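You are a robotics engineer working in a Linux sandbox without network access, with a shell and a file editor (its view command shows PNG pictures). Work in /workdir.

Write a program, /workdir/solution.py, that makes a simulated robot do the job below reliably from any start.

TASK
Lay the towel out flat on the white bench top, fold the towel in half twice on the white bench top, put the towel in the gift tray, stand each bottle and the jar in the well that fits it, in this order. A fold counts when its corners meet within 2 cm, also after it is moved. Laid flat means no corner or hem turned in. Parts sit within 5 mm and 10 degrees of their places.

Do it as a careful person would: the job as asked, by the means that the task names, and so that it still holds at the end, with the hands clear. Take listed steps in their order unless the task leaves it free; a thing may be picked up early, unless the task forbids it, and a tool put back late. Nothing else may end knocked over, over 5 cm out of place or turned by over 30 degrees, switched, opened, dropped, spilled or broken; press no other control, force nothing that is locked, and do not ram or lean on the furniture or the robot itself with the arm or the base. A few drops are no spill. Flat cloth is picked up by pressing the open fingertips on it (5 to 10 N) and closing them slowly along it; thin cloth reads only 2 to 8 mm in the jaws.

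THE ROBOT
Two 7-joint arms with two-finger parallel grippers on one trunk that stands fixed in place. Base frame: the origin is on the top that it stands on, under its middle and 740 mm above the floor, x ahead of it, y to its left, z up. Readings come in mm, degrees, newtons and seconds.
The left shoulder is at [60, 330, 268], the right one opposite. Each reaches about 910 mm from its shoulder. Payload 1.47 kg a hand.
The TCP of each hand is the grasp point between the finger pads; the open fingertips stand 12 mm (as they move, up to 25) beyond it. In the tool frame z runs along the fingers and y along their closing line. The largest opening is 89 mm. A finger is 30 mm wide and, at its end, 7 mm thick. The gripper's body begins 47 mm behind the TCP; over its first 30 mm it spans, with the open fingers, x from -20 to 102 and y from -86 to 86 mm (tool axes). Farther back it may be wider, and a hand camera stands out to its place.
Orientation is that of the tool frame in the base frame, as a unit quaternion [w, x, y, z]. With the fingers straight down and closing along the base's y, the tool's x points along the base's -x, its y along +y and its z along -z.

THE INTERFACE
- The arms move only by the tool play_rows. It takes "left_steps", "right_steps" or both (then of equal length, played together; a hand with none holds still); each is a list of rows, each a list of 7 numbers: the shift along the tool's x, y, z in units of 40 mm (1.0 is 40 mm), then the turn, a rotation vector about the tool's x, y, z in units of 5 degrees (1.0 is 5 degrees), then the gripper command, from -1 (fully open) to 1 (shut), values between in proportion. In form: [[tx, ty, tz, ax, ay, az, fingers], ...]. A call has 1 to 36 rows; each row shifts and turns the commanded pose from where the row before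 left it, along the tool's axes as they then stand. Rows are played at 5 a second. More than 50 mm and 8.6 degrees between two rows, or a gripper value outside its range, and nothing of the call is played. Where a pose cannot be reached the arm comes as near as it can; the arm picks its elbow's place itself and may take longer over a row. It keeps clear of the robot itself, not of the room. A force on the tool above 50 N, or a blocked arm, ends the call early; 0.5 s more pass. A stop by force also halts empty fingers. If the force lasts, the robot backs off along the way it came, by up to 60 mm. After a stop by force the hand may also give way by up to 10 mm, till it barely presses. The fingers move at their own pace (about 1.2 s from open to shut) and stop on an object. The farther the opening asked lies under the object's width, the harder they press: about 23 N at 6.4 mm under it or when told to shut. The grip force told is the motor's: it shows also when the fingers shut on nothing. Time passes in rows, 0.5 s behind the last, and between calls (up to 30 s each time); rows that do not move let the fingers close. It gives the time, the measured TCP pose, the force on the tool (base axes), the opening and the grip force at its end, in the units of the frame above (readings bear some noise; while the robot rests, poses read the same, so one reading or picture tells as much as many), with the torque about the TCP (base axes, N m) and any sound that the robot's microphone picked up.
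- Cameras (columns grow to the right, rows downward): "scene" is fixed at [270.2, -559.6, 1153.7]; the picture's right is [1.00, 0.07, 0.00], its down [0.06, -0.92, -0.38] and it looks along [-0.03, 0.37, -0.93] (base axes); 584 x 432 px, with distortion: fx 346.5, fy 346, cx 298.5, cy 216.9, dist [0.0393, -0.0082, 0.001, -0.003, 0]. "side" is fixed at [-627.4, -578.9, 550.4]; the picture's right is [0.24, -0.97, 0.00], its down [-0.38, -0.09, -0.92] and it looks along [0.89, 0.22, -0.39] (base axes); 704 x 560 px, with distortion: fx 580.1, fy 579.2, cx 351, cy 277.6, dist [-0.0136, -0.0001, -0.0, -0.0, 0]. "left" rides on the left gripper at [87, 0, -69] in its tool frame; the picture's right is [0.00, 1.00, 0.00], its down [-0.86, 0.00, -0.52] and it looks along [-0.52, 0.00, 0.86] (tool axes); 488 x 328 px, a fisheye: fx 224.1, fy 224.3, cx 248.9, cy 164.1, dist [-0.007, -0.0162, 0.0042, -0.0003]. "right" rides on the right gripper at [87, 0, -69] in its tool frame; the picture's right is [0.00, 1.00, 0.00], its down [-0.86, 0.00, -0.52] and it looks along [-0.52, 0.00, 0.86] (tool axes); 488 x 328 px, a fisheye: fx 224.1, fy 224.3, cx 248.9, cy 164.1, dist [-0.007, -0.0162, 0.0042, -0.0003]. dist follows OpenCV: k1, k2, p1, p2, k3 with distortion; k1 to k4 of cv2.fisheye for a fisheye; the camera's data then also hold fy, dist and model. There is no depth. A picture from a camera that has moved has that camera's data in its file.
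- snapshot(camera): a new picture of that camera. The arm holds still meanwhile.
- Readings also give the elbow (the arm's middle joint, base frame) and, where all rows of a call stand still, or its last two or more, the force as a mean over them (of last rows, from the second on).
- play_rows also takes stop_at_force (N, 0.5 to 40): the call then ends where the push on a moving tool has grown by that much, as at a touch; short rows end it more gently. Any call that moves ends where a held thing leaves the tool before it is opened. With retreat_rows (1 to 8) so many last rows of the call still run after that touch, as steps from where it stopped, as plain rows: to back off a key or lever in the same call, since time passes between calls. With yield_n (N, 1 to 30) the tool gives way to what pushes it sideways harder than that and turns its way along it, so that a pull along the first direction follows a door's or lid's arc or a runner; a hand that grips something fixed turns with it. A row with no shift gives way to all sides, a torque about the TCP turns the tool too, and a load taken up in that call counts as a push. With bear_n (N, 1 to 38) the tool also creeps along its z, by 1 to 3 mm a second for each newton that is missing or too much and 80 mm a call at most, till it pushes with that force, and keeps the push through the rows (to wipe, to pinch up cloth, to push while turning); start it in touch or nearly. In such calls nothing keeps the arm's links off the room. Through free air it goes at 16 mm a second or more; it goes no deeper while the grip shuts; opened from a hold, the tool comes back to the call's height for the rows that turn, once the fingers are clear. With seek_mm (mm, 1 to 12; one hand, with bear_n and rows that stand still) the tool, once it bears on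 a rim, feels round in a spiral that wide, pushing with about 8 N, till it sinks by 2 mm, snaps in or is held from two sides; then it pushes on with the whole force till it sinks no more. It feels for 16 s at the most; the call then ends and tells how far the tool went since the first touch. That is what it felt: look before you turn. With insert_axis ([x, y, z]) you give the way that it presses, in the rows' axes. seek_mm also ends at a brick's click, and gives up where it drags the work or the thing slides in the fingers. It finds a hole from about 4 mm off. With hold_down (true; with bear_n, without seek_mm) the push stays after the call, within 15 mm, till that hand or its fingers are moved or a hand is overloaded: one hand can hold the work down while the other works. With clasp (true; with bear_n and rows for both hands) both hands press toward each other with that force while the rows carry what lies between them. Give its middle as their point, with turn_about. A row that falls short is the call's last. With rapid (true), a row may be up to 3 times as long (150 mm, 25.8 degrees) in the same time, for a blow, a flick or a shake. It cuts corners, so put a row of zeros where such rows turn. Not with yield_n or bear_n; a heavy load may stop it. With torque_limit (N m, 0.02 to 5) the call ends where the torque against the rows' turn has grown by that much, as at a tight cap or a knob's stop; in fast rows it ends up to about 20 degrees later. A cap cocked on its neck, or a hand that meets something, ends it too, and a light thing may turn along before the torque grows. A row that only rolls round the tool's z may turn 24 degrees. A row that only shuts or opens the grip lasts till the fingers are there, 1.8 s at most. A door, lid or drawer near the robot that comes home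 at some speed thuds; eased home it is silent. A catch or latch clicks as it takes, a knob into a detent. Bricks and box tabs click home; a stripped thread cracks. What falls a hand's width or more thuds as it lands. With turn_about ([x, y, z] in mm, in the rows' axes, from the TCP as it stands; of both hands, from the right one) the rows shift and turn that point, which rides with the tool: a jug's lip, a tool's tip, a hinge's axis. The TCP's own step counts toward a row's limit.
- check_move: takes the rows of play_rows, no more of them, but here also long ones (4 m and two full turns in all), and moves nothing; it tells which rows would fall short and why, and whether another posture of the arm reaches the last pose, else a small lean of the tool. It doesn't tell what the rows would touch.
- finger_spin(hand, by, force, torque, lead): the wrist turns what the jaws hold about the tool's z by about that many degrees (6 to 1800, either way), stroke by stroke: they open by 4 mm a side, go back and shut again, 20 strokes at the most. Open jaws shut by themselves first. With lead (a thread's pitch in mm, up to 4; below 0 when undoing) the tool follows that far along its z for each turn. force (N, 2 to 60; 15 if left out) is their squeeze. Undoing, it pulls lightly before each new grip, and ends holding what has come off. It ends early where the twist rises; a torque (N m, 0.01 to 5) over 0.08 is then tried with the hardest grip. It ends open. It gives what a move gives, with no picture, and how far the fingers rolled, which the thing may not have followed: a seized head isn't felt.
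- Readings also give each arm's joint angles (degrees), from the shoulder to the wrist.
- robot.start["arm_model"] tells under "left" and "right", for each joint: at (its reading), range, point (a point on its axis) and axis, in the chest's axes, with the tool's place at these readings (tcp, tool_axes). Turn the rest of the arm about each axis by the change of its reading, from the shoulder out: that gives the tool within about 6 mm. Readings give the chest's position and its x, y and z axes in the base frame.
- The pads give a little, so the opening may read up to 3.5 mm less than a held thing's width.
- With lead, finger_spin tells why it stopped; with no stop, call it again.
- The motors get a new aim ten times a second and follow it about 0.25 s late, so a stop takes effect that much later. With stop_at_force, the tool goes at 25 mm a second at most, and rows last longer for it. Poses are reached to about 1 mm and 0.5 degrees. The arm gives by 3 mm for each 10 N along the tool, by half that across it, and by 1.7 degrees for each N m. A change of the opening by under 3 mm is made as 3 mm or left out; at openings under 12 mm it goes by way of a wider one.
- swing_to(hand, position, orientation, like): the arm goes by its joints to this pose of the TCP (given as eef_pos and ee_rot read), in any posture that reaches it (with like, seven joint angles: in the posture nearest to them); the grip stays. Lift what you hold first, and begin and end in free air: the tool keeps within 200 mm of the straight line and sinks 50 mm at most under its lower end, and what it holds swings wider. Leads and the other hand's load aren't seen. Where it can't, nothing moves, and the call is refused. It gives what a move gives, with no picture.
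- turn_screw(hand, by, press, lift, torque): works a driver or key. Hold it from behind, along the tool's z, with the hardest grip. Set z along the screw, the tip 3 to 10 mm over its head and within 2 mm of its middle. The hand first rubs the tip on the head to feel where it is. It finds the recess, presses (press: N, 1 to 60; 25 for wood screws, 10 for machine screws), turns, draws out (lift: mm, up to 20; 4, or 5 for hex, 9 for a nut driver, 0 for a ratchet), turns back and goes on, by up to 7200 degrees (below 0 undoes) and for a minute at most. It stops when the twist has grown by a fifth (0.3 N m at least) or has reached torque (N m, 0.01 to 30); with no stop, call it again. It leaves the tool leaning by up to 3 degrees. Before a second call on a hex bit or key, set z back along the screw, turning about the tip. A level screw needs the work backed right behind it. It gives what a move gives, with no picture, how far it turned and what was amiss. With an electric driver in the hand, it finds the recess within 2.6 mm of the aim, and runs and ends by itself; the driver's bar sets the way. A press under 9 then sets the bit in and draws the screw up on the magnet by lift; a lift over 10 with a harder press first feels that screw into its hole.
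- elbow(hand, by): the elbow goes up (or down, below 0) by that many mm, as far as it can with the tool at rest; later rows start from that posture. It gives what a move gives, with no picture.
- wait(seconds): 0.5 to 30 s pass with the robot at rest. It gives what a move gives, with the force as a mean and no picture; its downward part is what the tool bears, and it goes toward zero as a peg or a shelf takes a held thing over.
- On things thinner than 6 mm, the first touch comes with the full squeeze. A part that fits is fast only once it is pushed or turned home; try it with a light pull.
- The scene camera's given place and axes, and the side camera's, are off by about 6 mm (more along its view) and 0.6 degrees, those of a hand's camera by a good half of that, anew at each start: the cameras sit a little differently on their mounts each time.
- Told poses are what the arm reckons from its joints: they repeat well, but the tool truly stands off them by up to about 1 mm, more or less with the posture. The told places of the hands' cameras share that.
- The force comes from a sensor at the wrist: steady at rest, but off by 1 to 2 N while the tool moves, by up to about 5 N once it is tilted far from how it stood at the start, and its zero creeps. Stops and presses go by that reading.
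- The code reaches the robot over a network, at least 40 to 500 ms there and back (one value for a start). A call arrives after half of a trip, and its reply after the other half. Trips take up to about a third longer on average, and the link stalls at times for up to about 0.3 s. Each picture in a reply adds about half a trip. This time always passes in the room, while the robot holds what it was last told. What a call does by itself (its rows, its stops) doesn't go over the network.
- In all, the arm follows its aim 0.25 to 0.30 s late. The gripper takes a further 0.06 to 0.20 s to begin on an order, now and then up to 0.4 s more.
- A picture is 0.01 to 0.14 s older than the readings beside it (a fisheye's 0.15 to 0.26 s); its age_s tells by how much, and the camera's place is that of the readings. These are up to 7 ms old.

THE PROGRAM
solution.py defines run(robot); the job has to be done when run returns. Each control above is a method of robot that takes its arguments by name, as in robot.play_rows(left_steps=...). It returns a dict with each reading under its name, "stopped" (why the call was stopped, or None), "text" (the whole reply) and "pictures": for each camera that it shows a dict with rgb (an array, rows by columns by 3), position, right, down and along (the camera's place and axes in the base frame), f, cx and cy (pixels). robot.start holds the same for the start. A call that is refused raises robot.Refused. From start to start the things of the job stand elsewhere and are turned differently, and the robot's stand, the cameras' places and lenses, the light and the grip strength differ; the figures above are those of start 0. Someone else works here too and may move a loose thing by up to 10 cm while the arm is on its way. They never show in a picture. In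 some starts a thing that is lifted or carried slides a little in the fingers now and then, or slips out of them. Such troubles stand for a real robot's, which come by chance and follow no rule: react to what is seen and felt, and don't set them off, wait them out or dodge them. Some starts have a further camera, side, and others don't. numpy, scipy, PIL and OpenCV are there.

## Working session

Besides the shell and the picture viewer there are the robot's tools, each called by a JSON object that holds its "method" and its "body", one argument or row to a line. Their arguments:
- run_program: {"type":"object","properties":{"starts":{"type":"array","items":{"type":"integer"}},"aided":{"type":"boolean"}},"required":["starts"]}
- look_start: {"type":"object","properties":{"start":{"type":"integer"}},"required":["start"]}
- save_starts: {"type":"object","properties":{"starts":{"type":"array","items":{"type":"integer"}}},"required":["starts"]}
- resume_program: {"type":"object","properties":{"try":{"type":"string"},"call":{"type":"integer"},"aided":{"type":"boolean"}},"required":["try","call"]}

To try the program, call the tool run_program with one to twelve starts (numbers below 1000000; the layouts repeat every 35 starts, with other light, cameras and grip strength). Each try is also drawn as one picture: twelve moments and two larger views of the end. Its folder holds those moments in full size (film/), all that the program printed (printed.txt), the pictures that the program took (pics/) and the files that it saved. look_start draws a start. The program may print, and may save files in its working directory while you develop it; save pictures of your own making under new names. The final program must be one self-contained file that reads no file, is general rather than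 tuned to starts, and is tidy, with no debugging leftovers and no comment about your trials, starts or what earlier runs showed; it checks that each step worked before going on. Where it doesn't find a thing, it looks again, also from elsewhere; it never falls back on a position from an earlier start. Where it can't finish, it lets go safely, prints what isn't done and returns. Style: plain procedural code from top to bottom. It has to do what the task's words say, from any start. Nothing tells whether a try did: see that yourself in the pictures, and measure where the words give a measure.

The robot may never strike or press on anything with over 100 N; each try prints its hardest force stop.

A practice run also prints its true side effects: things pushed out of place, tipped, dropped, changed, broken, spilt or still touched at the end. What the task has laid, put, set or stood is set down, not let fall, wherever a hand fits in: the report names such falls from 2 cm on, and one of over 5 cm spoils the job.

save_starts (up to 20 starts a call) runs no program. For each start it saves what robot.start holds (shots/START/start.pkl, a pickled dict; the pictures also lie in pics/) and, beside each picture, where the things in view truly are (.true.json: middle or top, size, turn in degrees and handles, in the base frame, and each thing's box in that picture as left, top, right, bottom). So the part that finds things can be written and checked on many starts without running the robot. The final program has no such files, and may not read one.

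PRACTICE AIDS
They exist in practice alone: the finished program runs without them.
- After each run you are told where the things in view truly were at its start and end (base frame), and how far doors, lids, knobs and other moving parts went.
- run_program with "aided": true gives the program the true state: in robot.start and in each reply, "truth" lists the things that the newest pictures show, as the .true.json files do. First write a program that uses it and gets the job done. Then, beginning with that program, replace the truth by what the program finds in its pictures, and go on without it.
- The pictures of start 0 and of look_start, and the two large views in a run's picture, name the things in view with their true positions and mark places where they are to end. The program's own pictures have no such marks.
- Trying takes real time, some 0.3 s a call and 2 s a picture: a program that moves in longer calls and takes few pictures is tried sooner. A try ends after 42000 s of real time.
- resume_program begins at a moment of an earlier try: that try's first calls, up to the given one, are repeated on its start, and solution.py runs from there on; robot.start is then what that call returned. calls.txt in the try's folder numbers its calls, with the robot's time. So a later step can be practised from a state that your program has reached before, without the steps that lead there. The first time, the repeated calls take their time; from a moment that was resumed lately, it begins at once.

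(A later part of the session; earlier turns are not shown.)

```bash
cd /workdir; sed -n 1,520p solution.py
```

```text
"""Lay a towel out flat, fold it twice, put it in the gift tray and stand two bottles and a jar in their wells.

Lengths are in mm and angles in degrees, in the base frame. A hand's pose is (x, y, z, yaw, pitch, roll): with pitch and
roll at zero the fingers point down and the tool's x, the side of its camera, points along yaw.
"""
import itertools

import cv2
import numpy as np
from scipy.ndimage import gaussian_filter1d, maximum_filter1d, median_filter
from scipy.optimize import least_squares
from scipy.spatial.distance import pdist
from scipy.spatial.transform import Rotation

HANDS = ("left", "right")
SIDE = {"left": 1, "right": -1}
SHOULDER = {"left": np.array([60.0, 330.0, 268.0]), "right": np.array([60.0, -330.0, 268.0])}
CAMERA_ON_TOOL = np.array([87.0, 0.0, -69.0])
WIDEST = 88.8
SAFE_Z = 170.0      # height of the TCP at which the fingers pass over everything on the bench
# Balls (x, y, z, radius in the tool frame) that enclose the fingers, the body, the wrist and the camera.
HAND_BALLS = np.array([[0, 22, 0, 24], [0, -22, 0, 24], [0, 42, -60, 40], [0, -42, -60, 40], [0, 0, -115, 56],
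                       [0, 0, -175, 52], [0, 0, -245, 62], [87, 0, -69, 33], [62, 0, -112, 25]], float)

BENCH_SIZE = (800.0, 1280.0)
BENCH_FROM_TRAY = (-40.0, 350.0)
BACK_WALL, END_WALL = 420.0, -790.0     # from the bench's middle to the walls behind it and at its right end
TRAY_SHAPE = (350.0, 205.0, 1.0)
TRAY_HEIGHT, TRAY_FLOOR = 26.0, 5.0
TRAY_SIDE, RIM_INSIDE = 102.5, 96.5     # across the tray, from its middle to its rim's outer and inner faces
BAY_ALONG, BAY_END = -32.0, 105.0       # along the tray, from its middle to the towel bay's middle and far end
WELLS_ALONG, WELL_PLAY = 140.0, 2.0
# Shapes are (length, width, corner radius). The skirt is the cap's height and colour its colour; shade is that of
# the body and its label; grip is the height at which the TCP takes the container.
CONTAINERS = {
    "conditioner bottle": {"body": (32, 32, 16), "cap": (24, 24, 12), "height": 88, "skirt": 16, "grip": 56,
                           "colour": "teal", "shade": "olive or teal"},
    "jar": {"body": (46, 46, 23), "cap": (46, 46, 23), "height": 46, "skirt": 12, "grip": 49,
            "colour": "teal", "shade": "cream"},
    "shampoo bottle": {"body": (38, 26, 3), "cap": (36, 24, 9), "height": 102, "skirt": 18, "grip": 74,
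                       "colour": "purple", "shade": "black or purple"}}
TOWEL_LONG, TOWEL_SHORT = 440.0, 272.0
TOWEL_DIAGONAL = float(np.hypot(TOWEL_LONG, TOWEL_SHORT))

# What the program knows so far: the robot, its newest readings, the openings asked for and the places found.
known = {}


class Trouble(Exception):
    """A step that cannot be done."""


# ---------------------------------------------------------------- plane geometry

def wrap(angle):
    return (angle + 180) % 360 - 180


def unit(v):
    return v / (np.linalg.norm(v) + 1e-9)


def heading(v):
    return float(np.degrees(np.arctan2(v[1], v[0])))


def direction(angle):
    return np.array([np.cos(np.radians(angle)), np.sin(np.radians(angle))])


def to_base(frame, along, across):
    """A point given in a frame (x, y, angle), in the base frame."""
    return np.asarray(frame[:2]) + np.multiply.outer(along, direction(frame[2])) \
        + np.multiply.outer(across, direction(frame[2] + 90))


def to_frame(frame, points):
    d = np.asarray(points)[..., :2] - frame[:2]
    return d @ direction(frame[2]), d @ direction(frame[2] + 90)


# ---------------------------------------------------------------- moving the arms

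def tool_axes(angles):
    yaw, pitch, roll = np.moveaxis(np.asarray(angles, float), -1, 0)
    return Rotation.from_euler("ZYX", np.stack([yaw, -pitch, roll + 180], -1), degrees=True).as_matrix()


def bearing(hand, point):
    return heading(np.asarray(point[:2]) - SHOULDER[hand][:2])


def unwound(hand, point, yaw):
    """The value of this yaw that the wrist reaches without passing its end stop."""
    return bearing(hand, point) + wrap(yaw - bearing(hand, point))


def pose_of(hand):
    reading = known["reading"]
    w, x, y, z = reading[hand + "_ee_rot"]
    yaw, pitch, roll = Rotation.from_quat([x, y, z, w]).as_euler("ZYX", degrees=True)
    point = reading[hand + "_eef_pos"]
    by_joints = bearing(hand, point) + SIDE[hand] * reading[hand + "_joint angles"][6]
    return np.array([*point, by_joints + wrap(yaw - by_joints), -pitch, wrap(roll - 180)])


def gap_of(hand):
    return known["reading"][hand + "_finger_gap"]


def force_on(hand):
    reading = known["reading"]
    return np.array(reading.get(hand + "_mean force", reading[hand + "_contact_force"]))


def pose(point, z, yaw, pitch=0.0, roll=0.0):
    return np.array([point[0], point[1], z, yaw, pitch, roll], float)


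def at_height(p, z):
    return np.array([p[0], p[1], z, *p[3:]])


def raised(hand, p, z):
    """A pose raised to at least this height. An arm that is almost stretched is drawn in as it rises."""
    out, rise = p[:2] - SHOULDER[hand][:2], max(z - p[2], 0)
    return pose(p[:2] - np.clip(np.linalg.norm(out) - 680, 0, rise / 3) * unit(out), p[2] + rise, *p[3:])


def balls_at(poses):
    poses = np.atleast_2d(poses)
    return poses[:, None, :3] + np.einsum("nij,bj->nbi", tool_axes(poses[:, 3:]), HAND_BALLS[:, :3])


def arm_balls(hand, poses):
    """The centres of the hand's balls, followed by four along the forearm with the elbow up."""
    balls = balls_at(poses)
    wrist = balls[:, 6] - SHOULDER[hand]
    outward = wrist * [1, 1, 0] / np.linalg.norm(wrist[:, :2], axis=1, keepdims=True)
    wrist = wrist - 76 * outward
    length = np.linalg.norm(wrist, axis=1, keepdims=True)
    rise = np.arcsin(wrist[:, 2:] / length) + np.arccos(np.clip((length - 34670 / length) / 595, -1, 1))
    elbow = 298 * (np.cos(rise) * outward + np.sin(rise) * [0, 0, 1])
    forearm = SHOULDER[hand] + elbow[:, None] + np.linspace(0, 1, 4)[:, None] * (wrist - elbow)[:, None]
    return np.concatenate([balls, forearm], axis=1)


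def hand_clearance(left_poses, right_poses):
    radii = np.concatenate([HAND_BALLS[:, 3], np.full(4, 62.0)])
    between = arm_balls("left", left_poses)[:, :, None] - arm_balls("right", right_poses)[:, None]
    return (np.linalg.norm(between, axis=-1) - radii[:, None] - radii).min()


def reach_margin(hand, poses):
    """How far these poses are inside the arm's reach and the wrist's range.

    Fingers that point away from the shoulder swing the elbow aside, and there is less room for that toward the mast.
    """
    poses = np.atleast_2d(poses)
    fingers = tool_axes(poses[:, 3:])[:, :, 2]
    flange = poses[:, :3] - 246.6 * fingers - SHOULDER[hand]
    along = (flange * fingers).sum(1)
    wrist = np.hypot(along, np.linalg.norm(flange - along[:, None] * fingers, axis=1) - 76)
    outward = np.degrees(np.arctan2(flange[:, 1], flange[:, 0]))
    away, aside = ((fingers[:, :2] * direction(outward + turn).T).sum(1) for turn in (0, -90 * SIDE[hand]))
    return min((645 - wrist).min(), 3 * (wrist - 134).min(), (np.hypot(flange[:, 0], flange[:, 1]) - 140).min(),
               3 * (168 - abs(poses[:, 3] - outward)).min(), 300 * (0.35 + np.clip(aside, 0, 0.3) - away).min())


def wall_distance(points):
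    """How far points are from the nearer of the walls behind the bench and at its right end, once these are known."""
    if "bench" not in known:
        return np.full(np.shape(points)[:-1], np.inf)
    along, across = to_frame(known["bench"], points)
    return np.minimum(BACK_WALL - along, across - END_WALL)


def room_margin(hand, poses):
    """How far the hand stays from the mast, the two arms' columns and the walls, and the elbow from the walls."""
    arm, radii = arm_balls(hand, poses), HAND_BALLS[:, 3]
    balls, elbow = arm[:, :len(radii)], arm[:, len(radii)]
    before_mast = np.maximum(balls[..., 0] - np.where(balls[..., 2] < 150, 80, 35), 0)
    margins = [np.hypot(before_mast, balls[..., 1]) - 33 - radii, wall_distance(balls) - radii,
               wall_distance(elbow) - 90]
    for column in HANDS:
        thickness = np.where(balls[..., 2] < 130, 65, 75 if column == hand else 115)
        margins.append(np.linalg.norm(balls[..., :2] - SHOULDER[column][:2], axis=-1) - thickness - radii)
    return min(margin.min() for margin in margins)


def in_rows(ways, step=45.0, turn=8.0):
    """Cut each hand's list of poses into rows of limited length; the hands pass their poses together."""
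    count = max(len(way) for way in ways.values())
    ways = {hand: list(way) + [way[-1]] * (count - len(way)) for hand, way in ways.items()}
    rows = {hand: [] for hand in ways}
    for k in range(1, count):
        legs = {hand: way[k] - way[k - 1] for hand, way in ways.items()}
        n = max(int(np.ceil(max(np.linalg.norm(leg[:3]) / step, np.linalg.norm(leg[3:]) / turn, 1)))
                for leg in legs.values())
        for hand, leg in legs.items():
            rows[hand] += [ways[hand][k - 1] + leg * (i + 1) / n for i in range(n)]
    return {hand: np.array(r) for hand, r in rows.items()}


def with_start(start, ways):
    return {hand: [start[hand], *way] for hand, way in ways.items()}


def way_margin(ways):
    """The least margin along planned ways: to the limits of reach, to the room and to the other hand, parked or not.

    The hands are taken to come down to the ways' first poses and to rise from their last.
    """
    rows = in_rows({hand: [raised(hand, way[0], SAFE_Z)] * 2 + [*way, raised(hand, way[-1], SAFE_Z)]
                    for hand, way in ways.items()}, 60, 15)
    margin = min(min(reach_margin(hand, r), room_margin(hand, r)) for hand, r in rows.items())
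    return min(margin, hand_clearance(*(rows[hand] if hand in rows else parked(hand) for hand in HANDS)) - 15)


def as_steps(hand, poses, gaps):
    poses = np.vstack([pose_of(hand), poses])
    axes = tool_axes(poses[:, 3:])
    shifts = np.einsum("nji,nj->ni", axes[:-1], np.diff(poses[:, :3], axis=0)) / 40
    turns = Rotation.from_matrix(axes[:-1].transpose(0, 2, 1) @ axes[1:]).as_rotvec(degrees=True) / 5
    return np.column_stack([shifts, turns, np.clip(1 - 2 * np.asarray(gaps) / WIDEST, -1, 1)]).tolist()


def reachable(hand, poses):
    """Whether the robot itself finds that the hand can go through these poses from where it is."""
    rows = in_rows({hand: [pose_of(hand), *poses]}, 200, 40)[hand]
    steps = as_steps(hand, rows, np.full(len(rows), known["gap"][hand]))
    return "every row is in reach" in known["robot"].check_move(**{hand + "_steps": steps})["text"]


def play(rows, gaps=None, **options):
    """Play up to 36 poses for each hand, with an opening for each. Returns why it stopped early, or None."""
    count = len(next(iter(rows.values())))
    left, right = (rows.get(hand, pose_of(hand)) for hand in HANDS)
    if hand_clearance(left, right) < min(5, hand_clearance(pose_of("left"), pose_of("right")) - 2):
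        raise Trouble("the hands would meet")
    gaps = {hand: np.broadcast_to((gaps or {}).get(hand, known["gap"][hand]), count) for hand in rows}
    steps = {hand + "_steps": as_steps(hand, rows[hand], gaps[hand]) for hand in rows}
    known["reading"] = known["robot"].play_rows(**steps, **options)
    known["gap"].update({hand: g[-1] for hand, g in gaps.items()})
    fell_short = "out of reach" in known["reading"]["text"]
    return known["reading"]["stopped"] or ("a pose was out of reach" if fell_short else None)


def let_slip(stopped):
    return stopped is not None and "left the tool" in stopped


def elbow_swing(hand, rows):
    """For an arm that stands by a wall or ends near its column, how much turning has moved its elbow by each row."""
    poses = np.vstack([pose_of(hand), rows])
    turning = abs(np.diff(poses[:, 3])) + abs(np.diff([bearing(hand, p) for p in poses]))
    cramped = wall_distance(SHOULDER[hand]) < 380 or np.linalg.norm(rows[-1, :2] - SHOULDER[hand][:2]) < 270
    return np.cumsum(turning) * cramped


def keep_elbow_in(hand):
    """Raise an elbow that has swung far aside or toward a wall."""
    reading, plain = known["reading"], arm_balls(hand, pose_of(hand))[0, len(HAND_BALLS)]
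    near_wall = wall_distance(reading[hand + "_elbow"]) < min(150, wall_distance(plain) - 20)
    if near_wall or abs(reading[hand + "_joint angles"][2]) > 28 and pose_of(hand)[2] > 120:
        known["reading"] = known["robot"].elbow(hand=hand, by=200)


def move(ways, gaps=None, step=45.0, **options):
    """Move each hand in straight lines through its list of poses. Returns why it stopped early, or None."""
    rows = in_rows({hand: [pose_of(hand), *way] for hand, way in ways.items()}, step)
    while len(next(iter(rows.values()))):
        swings = {hand: elbow_swing(hand, r)[:36] for hand, r in rows.items()}
        count = max(1, min((swing < 60).sum() for swing in swings.values()))
        stopped = play({hand: r[:count] for hand, r in rows.items()}, gaps, **options)
        if stopped:
            return stopped
        for hand in rows:
            if swings[hand][count - 1] > 15:
                keep_elbow_in(hand)
        rows = {hand: r[count:] for hand, r in rows.items()}
    return None


def go(ways, gaps=None, step=45.0):
    """Move through free air to the end, even if the fingers feel something leave them."""
    stopped = move(ways, gaps, step)
    for _ in range(3):
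        if let_slip(stopped):
            stopped = move({hand: rest_of(way, pose_of(hand)) for hand, way in ways.items()}, gaps, step)
    if stopped:
        raise Trouble("an arm was stopped: " + stopped)


def rest_of(way, now):
    """The poses of a way that still lie ahead."""
    for k in range(1, len(way)):
        a, b = way[k - 1][:3], way[k][:3]
        if np.linalg.norm(now[:3] - a) + np.linalg.norm(b - now[:3]) < np.linalg.norm(b - a) + 3:
            return way[k:]
    return way


def set_fingers(gaps, rows=3):
    play({hand: np.tile(pose_of(hand), (rows, 1)) for hand in gaps},
         {hand: np.linspace(known["gap"][hand], gap, rows + 1)[1:] for hand, gap in gaps.items()})


def kept_clear(hand, p):
    """A pose, moved away from the arm's own column and from the wall behind the bench if it is too near to them."""
    from_column = np.linalg.norm(balls_at(p)[0, :, :2] - SHOULDER[hand][:2], axis=1) - HAND_BALLS[:, 3]
    p = pose(p[:2] + max(85 - from_column.min(), 0) * direction(bearing(hand, p)), *p[2:])
    if "bench" not in known:
        return p
    excess = (to_frame(known["bench"], balls_at(p))[0] + HAND_BALLS[:, 3]).max() - BACK_WALL + 10
    return pose(p[:2] - max(excess, 0) * direction(known["bench"][2]), *p[2:])


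def way_between(hand, start, goal, height):
    """Up to a safe height, across, clear of the arm's own column and of the wall, and down to the goal."""
    if np.allclose(start, goal, atol=3):
        return [goal]
    column = SHOULDER[hand][:2]
    first, last = raised(hand, start, height), raised(hand, goal, height)
    middle = (first + last) / 2
    least = min(300, (np.linalg.norm(first[:2] - column) + np.linalg.norm(last[:2] - column)) / 2 + 40)
    if np.linalg.norm(middle[:2] - column) < least - 45:
        middle[:2] = column + least * direction((bearing(hand, first) + bearing(hand, last)) / 2)
    straight = [*np.linspace(first, middle, 5)[1:], *np.linspace(middle, last, 5)[1:-1]]
    bent = [kept_clear(hand, p) for p in straight]
    return [first, *([middle] if np.allclose(straight, bent) else bent), last, goal]


def parked(hand):
    """A pose as far out to the hand's own side as the walls allow, or close in and high while these are not known."""
    if hand not in known["places"]:
        spots = (45, 290, 380, 0), (20, 260, 380, -20), (0, 215, 510, -75), (-25, 230, 510, -75)
        poses = [pose(SHOULDER[hand][:2] + radius * direction(turn * SIDE[hand]), z, yaw * SIDE[hand])
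                 for turn, radius, z, yaw in spots]
        if "bench" not in known:
            return poses[-1]
        known["places"][hand] = max(poses, key=lambda p: min(room_margin(hand, p), 15))
    return known["places"][hand]


def unwind(hand):
    """Bring an empty arm whose first and third joints have wound up against each other back to its plain posture."""
    if abs(known["reading"][hand + "_joint angles"][2]) < 30:
        return
    if pose_of(hand)[2] < 220:
        go({hand: [at_height(pose_of(hand), 230)]})
    reading, here = known["reading"], pose_of(hand)
    joints, outward = reading[hand + "_joint angles"], bearing(hand, here)
    plain = [-SIDE[hand] * outward, joints[1] * np.cos(np.radians(joints[2])), 0, joints[3], 0, joints[5],
             SIDE[hand] * (here[3] - outward)]
    try:
        known["reading"] = known["robot"].swing_to(
            hand=hand, position=list(reading[hand + "_eef_pos"]), orientation=list(reading[hand + "_ee_rot"]),
            like=list(map(float, plain)))
    except known["robot"].Refused:
        pass


def make_room(wanted):
    """Part the hands, step by step, until both can rise and keep this clearance. A low hand is the last to give way."""
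    def room(poses):
        return hand_clearance(*(np.linspace(poses[hand], raised(hand, poses[hand], SAFE_Z), 4) for hand in HANDS))

    def gain(hand, p):
        astray = min(reach_margin(hand, p), room_margin(hand, p), 0)
        return (room({**now, hand: p}) - room(now)) * (1 if p[2] > 100 else 0.2) + astray

    for _ in range(8):
        now = {hand: pose_of(hand) for hand in HANDS}
        if room(now) < wanted:
            shifts = itertools.product((-30, 0, 30), (-30, 0, 30), (0, 30))
            steps = [(hand, now[hand] + [*shift, 0, 0, 0]) for shift in shifts for hand in HANDS]
            hand, p = max(steps, key=lambda step: gain(*step))
            go({hand: [p]})


def best_route(goals, height):
    """The hands' clearance and the legs of a route to their goals, or else aside, on which they keep apart."""
    start = {hand: pose_of(hand) for hand in HANDS}
    end = {hand: goals.get(hand, parked(hand)) for hand in HANDS}
    stops = [dict(zip(HANDS, pair)) for pair in itertools.product(*((end[h], parked(h), start[h]) for h in HANDS))]
    needed = min(15, *(hand_clearance(stop["left"], stop["right"]) - 1 for stop in (start, end)))
    best = (-np.inf, None)
    for between in itertools.chain(*(itertools.permutations(stops[1:-1], n) for n in range(3))):
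        route = [start, *between, end]
        legs = [{hand: way_between(hand, a[hand], b[hand], height) for hand in HANDS} for a, b in zip(route, route[1:])]
        clearance = min(hand_clearance(*in_rows(with_start(a, leg)).values()) for a, leg in zip(route, legs))
        best = max(best, (clearance, legs), key=lambda entry: entry[0])
        if best[0] >= needed:
            break
    return best


def travel(goals, gaps=None, height=SAFE_Z):
    """Bring the hands to their goals, or else aside, over everything on the bench and clear of each other."""
    for leg in best_route(goals, height)[1]:
        go(leg, gaps)


# ---------------------------------------------------------------- pictures

def camera_axes(pic):
    return np.column_stack([pic["right"], pic["down"], pic["along"]])


def remounted(pic, offset):
    """A picture whose camera is shifted and turned by an offset, given along and about its own axes."""
    axes = camera_axes(pic)
    right, down, along = (axes @ Rotation.from_rotvec(offset[3:], degrees=True).as_matrix()).T
    return {**pic, "position": pic["position"] + axes @ offset[:3], "right": right, "down": down, "along": along}


def picture(camera):
    pic = known["robot"].snapshot(camera=camera)["pictures"][camera]
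    return remounted(pic, known["mount"].get(camera, np.zeros(6)))


def project(pic, points):
    d = np.asarray(points, float) - pic["position"]
    x, y, z, k = d @ pic["right"], d @ pic["down"], d @ pic["along"], pic["dist"]
    if pic["model"] == "fisheye":
        r = np.hypot(x, y) + 1e-9
        theta = np.arctan2(r, z)
        t2 = np.minimum(theta, 1.5) ** 2
        scale = theta * (1 + t2 * (k[0] + t2 * (k[1] + t2 * (k[2] + t2 * k[3])))) / r
        u, v = x * scale, y * scale
    else:
        x, y = (np.clip(c / np.maximum(z, 1e-3), -1.4, 1.4) for c in (x, y))
        r2 = x * x + y * y
        scale = 1 + r2 * (k[0] + r2 * (k[1] + r2 * k[4]))
        u = x * scale + 2 * k[2] * x * y + k[3] * (r2 + 2 * x * x)
        v = y * scale + k[2] * (r2 + 2 * y * y) + 2 * k[3] * x * y
    return np.stack([u * pic["f"] + pic["cx"], v * pic["fy"] + pic["cy"]], -1)


def sample(pic, image, points, z):
    """The values that an image of this camera shows at points (rows by columns by 2) of a level plane."""
    uv = project(pic, np.concatenate([points, np.full(points.shape[:-1] + (1,), z)], -1)).astype(np.float32)
    return cv2.remap(image, uv[..., 0], uv[..., 1], cv2.INTER_LINEAR)


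def grid(centre, half, mm):
    ticks = np.arange(-half, half + mm / 2, mm)
    return np.stack(np.meshgrid(centre[0] + ticks, centre[1] + ticks), -1)


def unhidden(pic):
    """1 where a picture shows the room, 0 on a fisheye's dark rim and on the hand's own open fingers."""
    v, u = np.indices(pic["rgb"].shape[:2])
    seen = (u > 1) & (v > 1) & (u < u.max() - 1) & (v < v.max() - 1)
    if pic["model"] == "fisheye":
        x, y = (u - pic["cx"]) / pic["f"], (v - pic["cy"]) / pic["f"]
        seen &= (np.hypot(x, y) < 1.0) & ((y < 0.09) | ((abs(x) < 0.25) & (y < 0.48)))
    return seen.astype(np.float32)


def balanced(pic):
    """The picture's colours, scaled so that the white bench reads 1."""
    rgb = pic["rgb"].astype(np.float32)
    pixels = rgb[unhidden(pic) > 0][::5]
    pale = pixels[np.ptp(pixels, axis=1) < 0.25 * pixels.max(1)]
    light = pale.sum(1)
    return rgb / np.median(pale[light >= np.percentile(light, 50)], axis=0)


def view_pose(hand, point, height, yaw):
    """The pose that holds the camera over a point, with that point in the middle of the picture's free part."""
    p = pose(point, height, unwound(hand, point, yaw), 15)
    p[:3] -= tool_axes(p[3:]) @ CAMERA_ON_TOOL
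    return p


def look_down(point, height, yaws, hands=HANDS):
    """Take a picture from above a point, with the hand and the yaw that get there best. Returns hand and picture."""
    options = []
    for hand, yaw, back in itertools.product(hands, yaws, (0, 50, 100, 150)):
        over = point + back * unit(np.array([380.0, 0.0]) - point)
        goal = view_pose(hand, over, height, yaw)
        margin = way_margin({hand: [goal]})
        now = pose_of(hand)
        effort = np.linalg.norm(goal[:2] - now[:2]) / 5 + abs(goal[3] - now[3])
        options.append((20 * min(margin, 10) - 4 * back - effort, hand, goal))
    _, hand, goal = max(options, key=lambda option: option[0])
    travel({hand: goal}, {hand: WIDEST})
    pic = picture(hand)
    for arm in HANDS:
        unwind(arm)
    return hand, pic


# ---------------------------------------------------------------- seeing the towel

def resampled(contour):
    """A closed contour with one point a millimetre, running counter-clockwise."""
    if cv2.contourArea(contour.astype(np.float32), True) < 0:
        contour = contour[::-1]
    closed = np.vstack([contour, contour[:1]])
    run = np.concatenate([[0], np.cumsum(np.linalg.norm(np.diff(closed, axis=0), axis=1))])
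    at = np.arange(0, run[-1], 1.0)
    return np.column_stack([np.interp(at, run, closed[:, 0]), np.interp(at, run, closed[:, 1])])


def towel_in(pic, centre, half=380, z=3.0, mm=1.0):
    """The towel's outline on a level plane, or None where the picture does not show it."""
    points = grid(centre, half, mm)
    top = sample(pic, balanced(pic), points, z)
    seen = sample(pic, unhidden(pic), points, z) > 0.99
    red, green, blue = np.moveaxis(cv2.GaussianBlur(top, (0, 0), 1.0), -1, 0)
    pink = (red + blue) / 2 - green
    sure = (pink > 0.2 * (red + green + blue + 0.2) / 3) & (red > blue) & (blue > 0.9 * green) & seen
    count, labels, stats, _ = cv2.connectedComponentsWithStats(sure.astype(np.uint8))
    if count < 2 or stats[1:, cv2.CC_STAT_AREA].max() * mm * mm < 3000:
        return None
    sure = (labels == 1 + stats[1:, cv2.CC_STAT_AREA].argmax()).astype(np.uint8)
    inner = cv2.erode(sure, np.ones((7, 7), np.uint8)).astype(np.float32)
```

```bash
cd /workdir && sed -n 521,1020p solution.py
```

```text
    weight = cv2.GaussianBlur(inner, (0, 0), 6)
    level = cv2.GaussianBlur(pink * inner, (0, 0), 6) / np.maximum(weight, 1e-4)
    mask = ((pink > level / 2) & (weight > 0.003) & seen | (inner > 0)).astype(np.uint8)
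    contour = max(cv2.findContours(mask, cv2.RETR_EXTERNAL, cv2.CHAIN_APPROX_NONE)[0], key=cv2.contourArea)[:, 0]
    open_view = cv2.erode(seen.astype(np.uint8), np.ones((7, 7), np.uint8), borderValue=0)
    outline = resampled(points[0, 0] + mm * contour.astype(float))
    return {"outline": outline, "area": cv2.contourArea(outline.astype(np.float32)), "picture": pic,
            "centre": points[mask > 0].mean(0), "whole": open_view[contour[:, 1], contour[:, 0]].all()}


def fitted_line(points):
    middle = points.mean(0)
    way = np.linalg.svd(points - middle, full_matrices=False)[2][0]
    return middle, way * np.sign(way @ (points[-1] - points[0]))


def crossing(line_a, line_b):
    (p, u), (q, v) = line_a, line_b
    return p + u * np.linalg.lstsq(np.column_stack([u, -v]), q - p, rcond=None)[0][0]


def straight_run(outline, start, sense):
    """How far the outline runs straight on from a corner, and its direction there."""
    length = 20
    for longer in range(30, min(len(outline) // 2, 520), 10):
        points = outline[(start + sense * np.arange(5, longer)) % len(outline)]
        middle, way = fitted_line(points)
        if abs((points - middle) @ [-way[1], way[0]]).max() > 1.5 + 0.015 * longer:
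            break
        length = longer
    return length, fitted_line(outline[(start + sense * np.arange(5, min(length, 50))) % len(outline)]), \
        outline[(start + sense * length) % len(outline)]


def shadow_beside(pic, grey, tip, way, outward, length):
    """How much darker the bench is just outside an edge than farther off: a crease throws a shadow, a hem hardly."""
    along = tip + np.arange(8, min(length, 50), 3)[:, None] * way
    profile = np.median(sample(pic, grey, along[:, None] + np.arange(5, 24, 2)[:, None] * outward, 0.0), axis=0)
    return max(0.0, 1 - profile[:2].mean() / max(profile[3:].max(), 1e-3))


def corners_of(towel):
    """The outline's pointed places, each with how much it looks like one of the towel's own corners (0 to 1)."""
    outline, pic = towel["outline"], towel["picture"]
    grey = balanced(pic)[..., 1].copy()
    ahead, behind = np.roll(outline, -16, 0) - outline, outline - np.roll(outline, 16, 0)
    bend = wrap(np.degrees(np.arctan2(ahead[:, 1], ahead[:, 0]) - np.arctan2(behind[:, 1], behind[:, 0])))
    peaks = (bend > 35) & (bend >= np.max([np.roll(bend, k) for k in range(-14, 15)], axis=0))
    corners = []
    for i in np.nonzero(peaks)[0]:
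        runs = [straight_run(outline, i, sense) for sense in (1, -1)]
        ways = [line[1] for _, line, _ in runs]
        angle = wrap(heading(ways[1]) - heading(ways[0]))
        if not 0 < angle < 150:
            continue
        tip = crossing(runs[0][1], runs[1][1])
        blunt = np.linalg.norm(outline - tip, axis=1).min()
        if blunt > 7:
            tip = outline[i]
        shadow = max(shadow_beside(pic, grey, tip, way, direction(heading(way) - 90 * sense), run[0])
                     for way, run, sense in zip(ways, runs, (1, -1)))
        shortest = min(run[0] for run in runs)
        flaws = np.array([(angle - 90) / 22, max(shadow - 0.1, 0) / 0.08, max(blunt - 3, 0) / 4])
        likeness = np.exp(-flaws @ flaws) * min(1.0, 0.4 + shortest / 80)
        corners.append({"tip": tip, "inward": heading(ways[0] + ways[1]), "angle": angle, "shadow": shadow,
                        "likeness": likeness, "edges": [(run[0], unit(run[2] - tip)) for run in runs]})
    return corners


def long_axis(outline):
    (_, _), (width, height), angle = cv2.minAreaRect(outline.astype(np.float32))
    return angle if width > height else angle + 90


def search_towel():
    """A rough outline of the towel, from the fixed camera or else from the hands'."""
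    middle = known["bench"][:2]
    towel = towel_in(picture("scene"), middle, 760, mm=2.0)
    if towel is None:
        travel({})
        towel = towel_in(picture("scene"), middle, 760, mm=2.0)
    for y in (0, 300, -300):
        if towel is None:
            towel = towel_in(look_down(np.array([350.0, y]), 520, (0,))[1], middle, 760, mm=2.0)
    if towel is None:
        raise Trouble("the towel is not to be seen")
    return towel


def look_at_towel(centre=None, axis=90.0, height=490):
    """The towel's whole outline, seen from right above it."""
    towel = None
    for _ in range(4):
        if centre is None:
            rough = search_towel()
            centre, axis = rough["centre"], long_axis(rough["outline"])
        hand, pic = look_down(centre, height, (axis + 90, axis - 90))
        towel = towel_in(pic, centre)
        if towel is not None and towel["whole"]:
            break
        centre, axis = (None, axis) if towel is None else (towel["centre"], long_axis(towel["outline"]))
        height += 25
    if towel is None:
        raise Trouble("the towel is not to be seen")
    return {**towel, "hand": hand}


# ---------------------------------------------------------------- seeing the tray and the containers

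def tint(pic, colour):
    """For each pixel, how much it has of a colour: 0 for none, about 1 for the full colour."""
    red, green, blue = np.moveaxis(balanced(pic), -1, 0)
    amount = {"wood": 6 * np.minimum(red - green, green - blue),
              "teal": 4.5 * (np.minimum(green, blue) - red),
              "purple": 6 * np.minimum(blue - red, 3 * (red - green)),
              "cream": 12 * np.minimum(red - blue, green - 0.85 * red),
              "olive or teal": 4 * (2 * green - red - blue) / (green + 0.1),
              "black or purple": np.maximum(2 - 5 * red, 5 * (blue - np.maximum(red, green)))}[colour]
    return np.maximum(amount, 0) * unhidden(pic)


def contrast(plane, mm, shape, frame, band):
    """For each point of a plane, how much higher the values are just inside a shape round it than just outside."""
    offsets = grid([0, 0], mm * np.ceil((np.hypot(*shape[:2]) / 2 + np.hypot(*frame[:2]) + band) / mm), mm)
    beyond = [abs(c) - side / 2 + shape[2] for c, side in zip(to_frame(frame, offsets), shape)]
    distance = np.hypot(*np.maximum(beyond, 0)) + np.minimum(np.maximum(*beyond), 0) - shape[2]
    inside, outside = (abs(distance - sense * band / 2) < band / 2 for sense in (-1, 1))
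    return cv2.filter2D(plane, -1, inside / inside.sum() - outside / outside.sum())


def spot(plane, points, shape, angles, band):
    """Where a shape stands out most among the values at a grid of points: its contrast and its frame."""
    mm = points[0, 1, 0] - points[0, 0, 0]
    responses = np.array([contrast(plane, mm, shape, [0, 0, angle], band) for angle in angles])
    turn, *peak = np.unravel_index(responses.argmax(), responses.shape)
    return responses.max(), np.array([*points[tuple(peak)], angles[turn]])


def fit_rim(pic, image, shape, frame, top, foot, reaches):
    """Fit a shape to the rim where an image falls off outward. Returns its frame, the share that fits and its growth.

    The rim is seen at the height top, except where the shape's side faces the camera: there it is seen at foot.
    """
    ways = direction(np.arange(2.5, 360, 5)).T
    rim = resampled(np.sign(ways) * (np.array(shape[:2]) / 2 - shape[2]) + shape[2] * ways)
    slope = np.roll(rim, -1, 0) - np.roll(rim, 1, 0)
    outward = np.degrees(np.arctan2(-slope[:, 0], slope[:, 1]))
    frame, growth = np.array(frame, float), 0.0
    for reach in reaches:
        normals, spokes = direction(outward + frame[2]).T, to_base([0, 0, frame[2]], *rim.T)
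        points = frame[:2] + spokes + growth * normals
        z = np.where(((pic["position"][:2] - points) * normals).sum(1) > 0, foot, top)[:, None, None]
        ticks = np.arange(-reach - 2, reach + 2.1, 0.25)
        lines = points[:, None] + ticks[:, None] * normals[:, None]
        fall = -np.gradient(cv2.GaussianBlur(sample(pic, image, lines, z), (0, 0), 3, sigmaY=1), axis=1)[:, 8:-8]
        offsets = ticks[8:-8][fall.argmax(1)]
        usable = (fall.max(1) > 0.006) & (sample(pic, unhidden(pic), lines, z).min(1) > 0.99)
        lever = np.radians(spokes[:, 0] * normals[:, 1] - spokes[:, 1] * normals[:, 0])
        effect = np.column_stack([normals, lever, np.ones(len(rim))])
        weights = usable * 1.0
        for width in (4, 2, 1, 0.7, 0.7):
            change = np.linalg.solve((effect.T * weights) @ effect + 0.02 * np.eye(4), (effect.T * weights) @ offsets)
            weights = usable / (1 + ((offsets - effect @ change) / width) ** 2) ** 2
        frame, growth = frame + change[:3], growth + change[3]
    return frame, (weights > 0.1).mean(), growth


def tray_in(pic, near, half):
    """The tray's frame, pointing away from the robot, as a picture shows it, or None."""
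    wood, points = tint(pic, "wood"), grid(near, half, 5)
    plane = sample(pic, np.minimum(2 * wood, 1), points, TRAY_HEIGHT)
    clarity, frame = spot(plane, points, TRAY_SHAPE, range(-90, 90, 3), 20)
    if clarity < 0.4:
        return None
    if pic["model"] != "fisheye":
        return frame
    frame, share, growth = fit_rim(pic, wood, TRAY_SHAPE, frame, TRAY_HEIGHT, 0, (10, 3))
    return frame if share > 0.4 and abs(growth) < 6 else None


def follow_tray(pic):
    """Note a small shift of the tray that a picture shows; after a greater one, measure the tray anew."""
    frame, share, _ = fit_rim(pic, tint(pic, "wood"), TRAY_SHAPE, known["tray"], TRAY_HEIGHT, 0, (10, 3))
    if share > 0.3 and (abs(frame - known["tray"]) < [5, 5, 1.5]).all():
        known["tray"] = frame
    else:
        look_at_tray()


def well_in(pic, name):
    """The frame of the well that fits a container, as a picture shows it, or None."""
    dark = -2 * balanced(pic)[..., 0]
    points = grid(to_base(known["tray"], WELLS_ALONG, 0), 105, 0.75)
    shape = np.add(CONTAINERS[name]["body"], [WELL_PLAY, WELL_PLAY, WELL_PLAY / 2])
    frame = spot(sample(pic, dark, points, TRAY_HEIGHT), points, shape, [known["tray"][2] + 90], 2.0)[1]
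    frame, share, growth = fit_rim(pic, dark, shape, frame, TRAY_HEIGHT, TRAY_HEIGHT, (2.5, 1.5))
    return np.array([*frame[:2], known["tray"][2] + 90]) if share > 0.7 and abs(growth) < 1.8 else None


def cap_colour(pic, name, points, z):
    """How much a picture has of a container's cap's colour at points of a level plane over the bench (0 to 1)."""
    along, across = to_frame(known["bench"], points)
    over_bench = (abs(along) < BENCH_SIZE[0] / 2 + 30) & (abs(across) < BENCH_SIZE[1] / 2 + 30)
    return sample(pic, np.minimum(2 * tint(pic, CONTAINERS[name]["colour"]), 1), points, z) * over_bench


def cap_in(pic, name, near, half, floor=0.0, rough=False):
    """The frame of a container that stands at the height floor, as a picture shows its cap, or None."""
    kind, points = CONTAINERS[name], grid(near, half, 2)
    top, foot = floor + kind["height"], floor + kind["height"] - kind["skirt"]
    angles = [0] if is_round(name) else range(0, 180, 15)
    clarity, frame = spot(cap_colour(pic, name, points, (top + foot) / 2), points, kind["cap"], angles, 10)
    if clarity < 0.4 or rough:
        return frame if clarity >= 0.4 else None
    frame, share, growth = fit_rim(pic, tint(pic, kind["colour"]), kind["cap"], frame, top, foot, (6, 3, 2))
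    _, green, blue = sample(pic, balanced(pic), grid(frame, 7, 1), top).mean((0, 1))
    pale_label = kind["colour"] == "purple" and green > 0.7 * blue
    return frame if share > 0.6 and abs(growth) < 2.5 and not pale_label else None


def lying_in(pic, name, near, half, floor=0.0):
    """The frame, pointing to the cap, and the width of a container that a picture shows on its side, or (None, 0)."""
    kind = CONTAINERS[name]
    mm, least = (2.0, 0.38) if half < 250 else (4.0, 0.28)
    points, z = grid(near, half, mm), floor + kind["body"][1] / 2
    caps, bodies = cap_colour(pic, name, points, z), sample(pic, np.minimum(tint(pic, kind["shade"]), 1), points, z)
    length, best = kind["height"] - kind["skirt"], (least, None, 0)
    for side, angle in itertools.product((0,) if is_round(name) else (0, 1), range(0, 360, 10)):
        cap = contrast(caps, mm, (kind["skirt"], kind["cap"][side], 1), [*length / 2 * direction(angle), angle], 6)
        body = contrast(bodies, mm, (length, kind["body"][side], 1), [*-kind["skirt"] / 2 * direction(angle), angle], 6)
        response = np.sqrt(np.maximum(cap, 0) * np.maximum(body, 0))
        if response.max() > best[0]:
            best = response.max(), np.array([*points.reshape(-1, 2)[response.argmax()], angle]), kind["body"][side]
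    return best[1:]


def tilted_jar_in(pic, cap):
    """The frame, pointing to the cap, of a jar under the camera whose body shows beside its cap's top, or None."""
    points, z = grid(cap, 45, 1), TRAY_FLOOR + CONTAINERS["jar"]["height"]
    body = median_filter(sample(pic, tint(pic, "cream"), points, z), 7) > 0.6
    if body.sum() < 250 or cap_colour(pic, "jar", grid(cap, 14, 2), z).mean() < 0.6:
        return None
    return np.array([*(0.6 * cap[:2] + 0.4 * points[body].mean(0)), heading(cap[:2] - points[body].mean(0))])


def is_round(name):
    return CONTAINERS[name]["body"][0] == CONTAINERS[name]["body"][1]


def look_at_tray():
    """Measure the tray from above, after finding it again if it is not where it was."""
    for _ in range(4):
        pic = look_down(to_base(known["tray"], 20, 0), 340, known["tray"][2] + np.array([90, -90]), ["right"])[1]
        frame = tray_in(pic, known["tray"][:2], 330)
        if frame is not None:
            known["tray"] = frame
            return pic
        travel({})
        known["tray"] = search_tray()
    raise Trouble("the tray is not to be seen")


def search_tray():
    """The tray's rough frame, from the fixed camera or else from the right hand's."""
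    frame = tray_in(picture("scene"), (400, -300), 700)
    for turn in (0, 40, -40):
        if frame is None:
            point = SHOULDER["right"][:2] + 300 * direction(turn)
            travel({"right": view_pose("right", point, 480, turn)}, height=300)
            frame = tray_in(picture("right"), point, 500)
        if frame is None:
            frame = tray_in(picture("scene"), (400, -300), 700)
    if frame is None:
        raise Trouble("the tray is not to be seen")
    return frame


def calibrate_right_camera():
    """Find how the right camera sits on its mount: the offset with which all views put the wells at the same places.

    Returns these places.
    """
    def places(offset):
        found = []
        for pic, wells in views:
            true = remounted(pic, offset)
            rays = (wells - pic["position"]) @ camera_axes(pic) @ camera_axes(true).T
            found.append(true["position"] + rays * (TRAY_HEIGHT - true["position"][2]) / rays[:, 2:])
        return np.array(found)

    def disagreement(offset):
        spread = places(offset) - places(offset).mean(0)
        return np.concatenate([spread.ravel() / 0.3, offset / ([3.5] * 3 + [0.4] * 3)])

    for _ in range(3):
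        views = []
        for along, height, turn in ((0, 380, 90), (-140, 235, 90), (0, 235, 90),
                                    (0, 235, 0), (0, 235, -90), (-140, 235, -90)):
            point = to_base(known["tray"], WELLS_ALONG + along, 0)
            pic = look_down(point, height, [known["tray"][2] + turn], ["right"])[1]
            wells = [well_in(pic, name) for name in CONTAINERS]
            if all(well is not None for well in wells):
                views.append((pic, np.array([[*well[:2], TRAY_HEIGHT] for well in wells])))
        fit = least_squares(disagreement, np.zeros(6)) if len(views) > 3 else None
        if fit and abs(fit.fun).max() < 6:
            known["mount"]["right"] = fit.x
            return places(fit.x).mean(0)
        look_at_tray()
    raise Trouble("the wells are not to be seen")


def note_bench():
    known["bench"] = np.array([*to_base(known["tray"], *BENCH_FROM_TRAY), known["tray"][2]])
    known["places"].clear()


def survey():
    """Find the tray, its wells and the bench on which it stands square."""
    known["tray"] = search_tray()
    note_bench()
    look_at_tray()
    wells = calibrate_right_camera()
    look_at_tray()
    note_bench()
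    known["wells"] = {name: to_frame(known["tray"], well) for name, well in zip(CONTAINERS, wells)}
    return True


# ---------------------------------------------------------------- laying the towel flat

TOUCH_Z = 28.0      # height of the TCP when the shut fingertips rest on one layer of cloth
TIP_INSET = 16.0    # how far inside a corner the middle of the jaws is set
PINCH_GAP = 46.0


def bench_margin(points, nearer=0):
    """How far points are inside the free part of the bench: left of the tray, away from the columns and the mast."""
    along, across = to_frame(known["bench"], points)
    posts = [(SHOULDER["left"][:2], 200), (SHOULDER["right"][:2], 200), (np.zeros(2), 150)]
    return min((BENCH_SIZE[0] / 2 - abs(along)).min(), (BENCH_SIZE[1] / 2 - abs(across)).min(),
               (to_frame(known["tray"], points)[1] - TRAY_SIDE).min(),
               *(np.linalg.norm(points - post, axis=-1).min() - room + nearer for post, room in posts))


def outline_of(frame, width, depth):
    """The corners of a cloth in a frame: far left, far right, near left, near right."""
    return to_base(frame, np.array([1, 1, -1, -1]) * depth / 2, np.array([1, -1, 1, -1]) * width / 2)


def place_for(width, depth):
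    """A frame for a cloth of this size, with room round it and each half within one hand's reach."""
    if (width, depth) not in known["places"]:
        best = (-np.inf, None)
        for x, y, angle in itertools.product(range(340, 501, 20), range(-100, 301, 20), range(-45, 46, 15)):
            frame = np.array([x, y, angle], float)
            corners = outline_of(frame, width, depth)
            margin = bench_margin(corners) - 20
            for hand, own in (("left", corners[0::2]), ("right", corners[1::2])):
                radii = np.linalg.norm(own - SHOULDER[hand][:2], axis=1)
                margin = min(margin, 690 - radii.max())
            margin = min(margin, BACK_WALL - 65 - to_frame(known["bench"], corners)[0].max())
            score = min(margin, 40) - 0.3 * abs(angle - known["bench"][2]) - 0.05 * np.hypot(x - 410, y)
            best = max(best, (score, frame), key=lambda entry: entry[0])
        known["places"][width, depth] = best[1]
    return known["places"][width, depth]


def pinch(grips, gap=PINCH_GAP, force=7):
    """Press the open fingertips on the cloth at these poses and close them slowly. True if each hand has cloth."""
    travel({hand: raised(hand, p, 130) for hand, p in grips.items()}, {hand: gap for hand in grips}, 130)
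    go({hand: [at_height(p, 60)] for hand, p in grips.items()})
    move({hand: [p] for hand, p in grips.items()}, step=14)
    openings = np.concatenate([np.full(4, gap), np.linspace(gap, 0, 10), np.zeros(2)])
    for _ in range(3):
        stopped = play({hand: np.tile(pose_of(hand), (len(openings), 1)) for hand in grips},
                       {hand: openings for hand in grips}, bear_n=force)
        if not let_slip(stopped):
            break
        openings = np.concatenate([np.linspace(max(gap_of(hand) for hand in grips), 0, 8), np.zeros(2)])
    go({hand: [at_height(pose_of(hand), pose_of(hand)[2] + 25)] for hand in grips})
    missed = [p[:2] for hand, p in grips.items() if not holding([hand])]
    known["missed"] = known["missed"] + missed if missed else []
    return not missed


def holding(hands):
    return all(gap_of(hand) > 1.2 for hand in hands)


def let_go(hands, gap=PINCH_GAP):
    """Open the fingers where they are and lift them clear."""
    set_fingers({hand: gap for hand in hands}, 4)
    go({hand: [at_height(pose_of(hand), pose_of(hand)[2] + 30), raised(hand, pose_of(hand), 150)] for hand in hands})


def put_down(hands):
    """Lower whatever cloth the hands still have onto the bench and let it go."""
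    if any(holding([hand]) for hand in hands):
        go({hand: [at_height(pose_of(hand), min(pose_of(hand)[2], 100))] for hand in hands})
        move({hand: [at_height(pose_of(hand), TOUCH_Z + 8)] for hand in hands}, step=12, stop_at_force=5)
    let_go(hands)


def tip_grips(hand, corner):
    """The two poses that take a corner with one finger before its tip, or farther in after repeated misses there."""
    misses = sum(np.linalg.norm(corner["tip"] - point) < 70 for point in known["missed"])
    point = corner["tip"] + np.clip(misses, 1, 3) * TIP_INSET * direction(corner["inward"])
    return [pose(point, TOUCH_Z + 5, unwound(hand, point, corner["inward"] + turn)) for turn in (90, -90)]


def grip_margin(hand, grip):
    over_tray = to_frame(known["tray"], grip)[1] - TRAY_SIDE - 30
    return min(way_margin({hand: [grip]}), over_tray)


def slant(depth, lead):
    """(distance left to go, height) along the way down that draws a hanging cloth of this depth out on the bench.

    The way is longer by lead and flat where the cloth first touches down, which keeps its lower end from turning under.
    """
    low, left = TOUCH_Z + 5, min(lead, 0.45 * lead)
    return [(depth + 10 + lead, depth + 40), (depth + 10 + left, depth + 14), (depth - 40 + left, depth - 16),
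            (0.65 * (depth + min(lead, 0)), low + 0.62 * depth), (25, low + 12), (0, low)]


def drawing_way(hand, turn):
    """The worth of the best way down for a hand that draws the hanging towel out, its yaw turned so from the cloth."""
    if (hand, turn) not in known["places"]:
        plans, usual = [], place_for(540, 200)
        for slew, shift, end in itertools.product((0, -20, 20, -40), (0, -40, -80), (310, 270, 230, 190)):
            frame = np.array([*to_base(usual, shift, SIDE[hand] * (270 - end)), usual[2] + slew])
            for lead in (110, 55, 0, -60) if bench_margin(outline_of(frame, 540, 120)) > 0 else ():
                yaw = unwound(hand, to_base(frame, 0, -SIDE[hand] * 270), frame[2] + 90 * SIDE[hand] + turn)
                way = [pose(to_base(frame, 0, SIDE[hand] * (back - 270)), z, yaw)
                       for back, z in slant(TOWEL_DIAGONAL + 10, lead)]
                margin = min(way_margin({hand: way}), bench_margin(way[0][:2]) - 30)
                plans.append((10 * min(margin, 5) + lead / 2 - abs(end - 270) / 2 + shift / 4 - abs(slew), way))
                if margin > 5:
                    break
        known["places"][hand, turn] = max(plans, key=lambda plan: plan[0])
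    return known["places"][hand, turn]


def plan_one_hand(corner):
    """The best way for one hand to hang the towel from this corner and draw it out across the bench."""
    plans = []
    for hand in HANDS:
        for grip, turn in zip(tip_grips(hand, corner), (90, -90)):
            worth, down = drawing_way(hand, turn)
            way = [at_height(grip, 200), *down]
            margin = min(grip_margin(hand, grip), way_margin({hand: way}), bench_margin(down[0][:2]) - 30)
            plans.append((10 * min(margin, 5) + worth - abs(down[0][3] - grip[3]) / 10, margin, hand, grip, way))
    return max(plans, key=lambda plan: plan[0])[1:]


def spread_with_one_hand(hand, grip, way):
    """Hang the towel from one point and draw it out. Returns where it lies then, if it was held to the end."""
    if not pinch({hand: grip}):
        return let_go([hand])
    go({hand: way[:2]})
    shake = [at_height(way[1], way[1][2] - drop) for drop in (45, 90, 45, 0, 45, 90, 45, 0, 0, 0, 0)]
    go({hand: shake}, step=49)
    go({hand: way[2:]}, step=35)
    kept = holding([hand])
    let_go([hand])
    if kept:
        drawn = way[-1][:2] - way[1][:2]
        return {"centre": way[-1][:2] - 230 * unit(drawn), "axis": heading(drawn), "held": [way[-1][:2]], "span": 0}


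def side_by_side(frame, along, span, z, yaws):
    """Poses of both hands, span apart across a frame."""
    return {hand: pose(to_base(frame, along, SIDE[hand] * span / 2), z, frame[2] + yaws[hand]) for hand in HANDS}


def joined(steps):
    return {hand: [step[hand] for step in steps] for hand in steps[0]}


def laying_way(frame, span, depth, trail, yaws, lead):
    """Both hands come down at a slant, so that the hanging cloth is drawn out toward the side trail of them."""
    return joined([side_by_side(frame, trail * (back + 11 - depth / 2), span, z, yaws)
                   for back, z in slant(depth, lead)])


def plan_laying(start, span, size, trail, yaws):
    """The frame and the way that lay a cloth of this size (width, depth), which hangs across the frame start."""
    best, usual = (-np.inf,), place_for(*size)
    for side, slew, shift, aside in itertools.product((trail, -trail), (0, -15), range(-100, 81, 20), (0, -40, 40)):
        frame = np.array([*to_base(usual, shift, aside), usual[2] + slew])
        corners = outline_of(frame, *size)
        place = 10 * min(bench_margin(corners, 45) - 15, 0) + min(bench_margin(corners), 25) / 2 \
            - np.hypot(shift, aside) / 4 + 2 * slew + 150 * (side == trail)
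        for lead in 90, 60, 45, 30, 15, 0, -30, -60, -120:
            worth = place + np.interp(lead, (-120, 15, 60, 90), (-400, 0, 70, 85))
            if worth > best[0]:
                way = laying_way(frame, span, size[1], side, yaws, lead)
                best = max(best, (worth + 40 * min(way_margin(way), 0), frame, way), key=lambda plan: plan[0])
    _, frame, way = best
    top = (way["left"][0] + way["right"][0]) / 2
```

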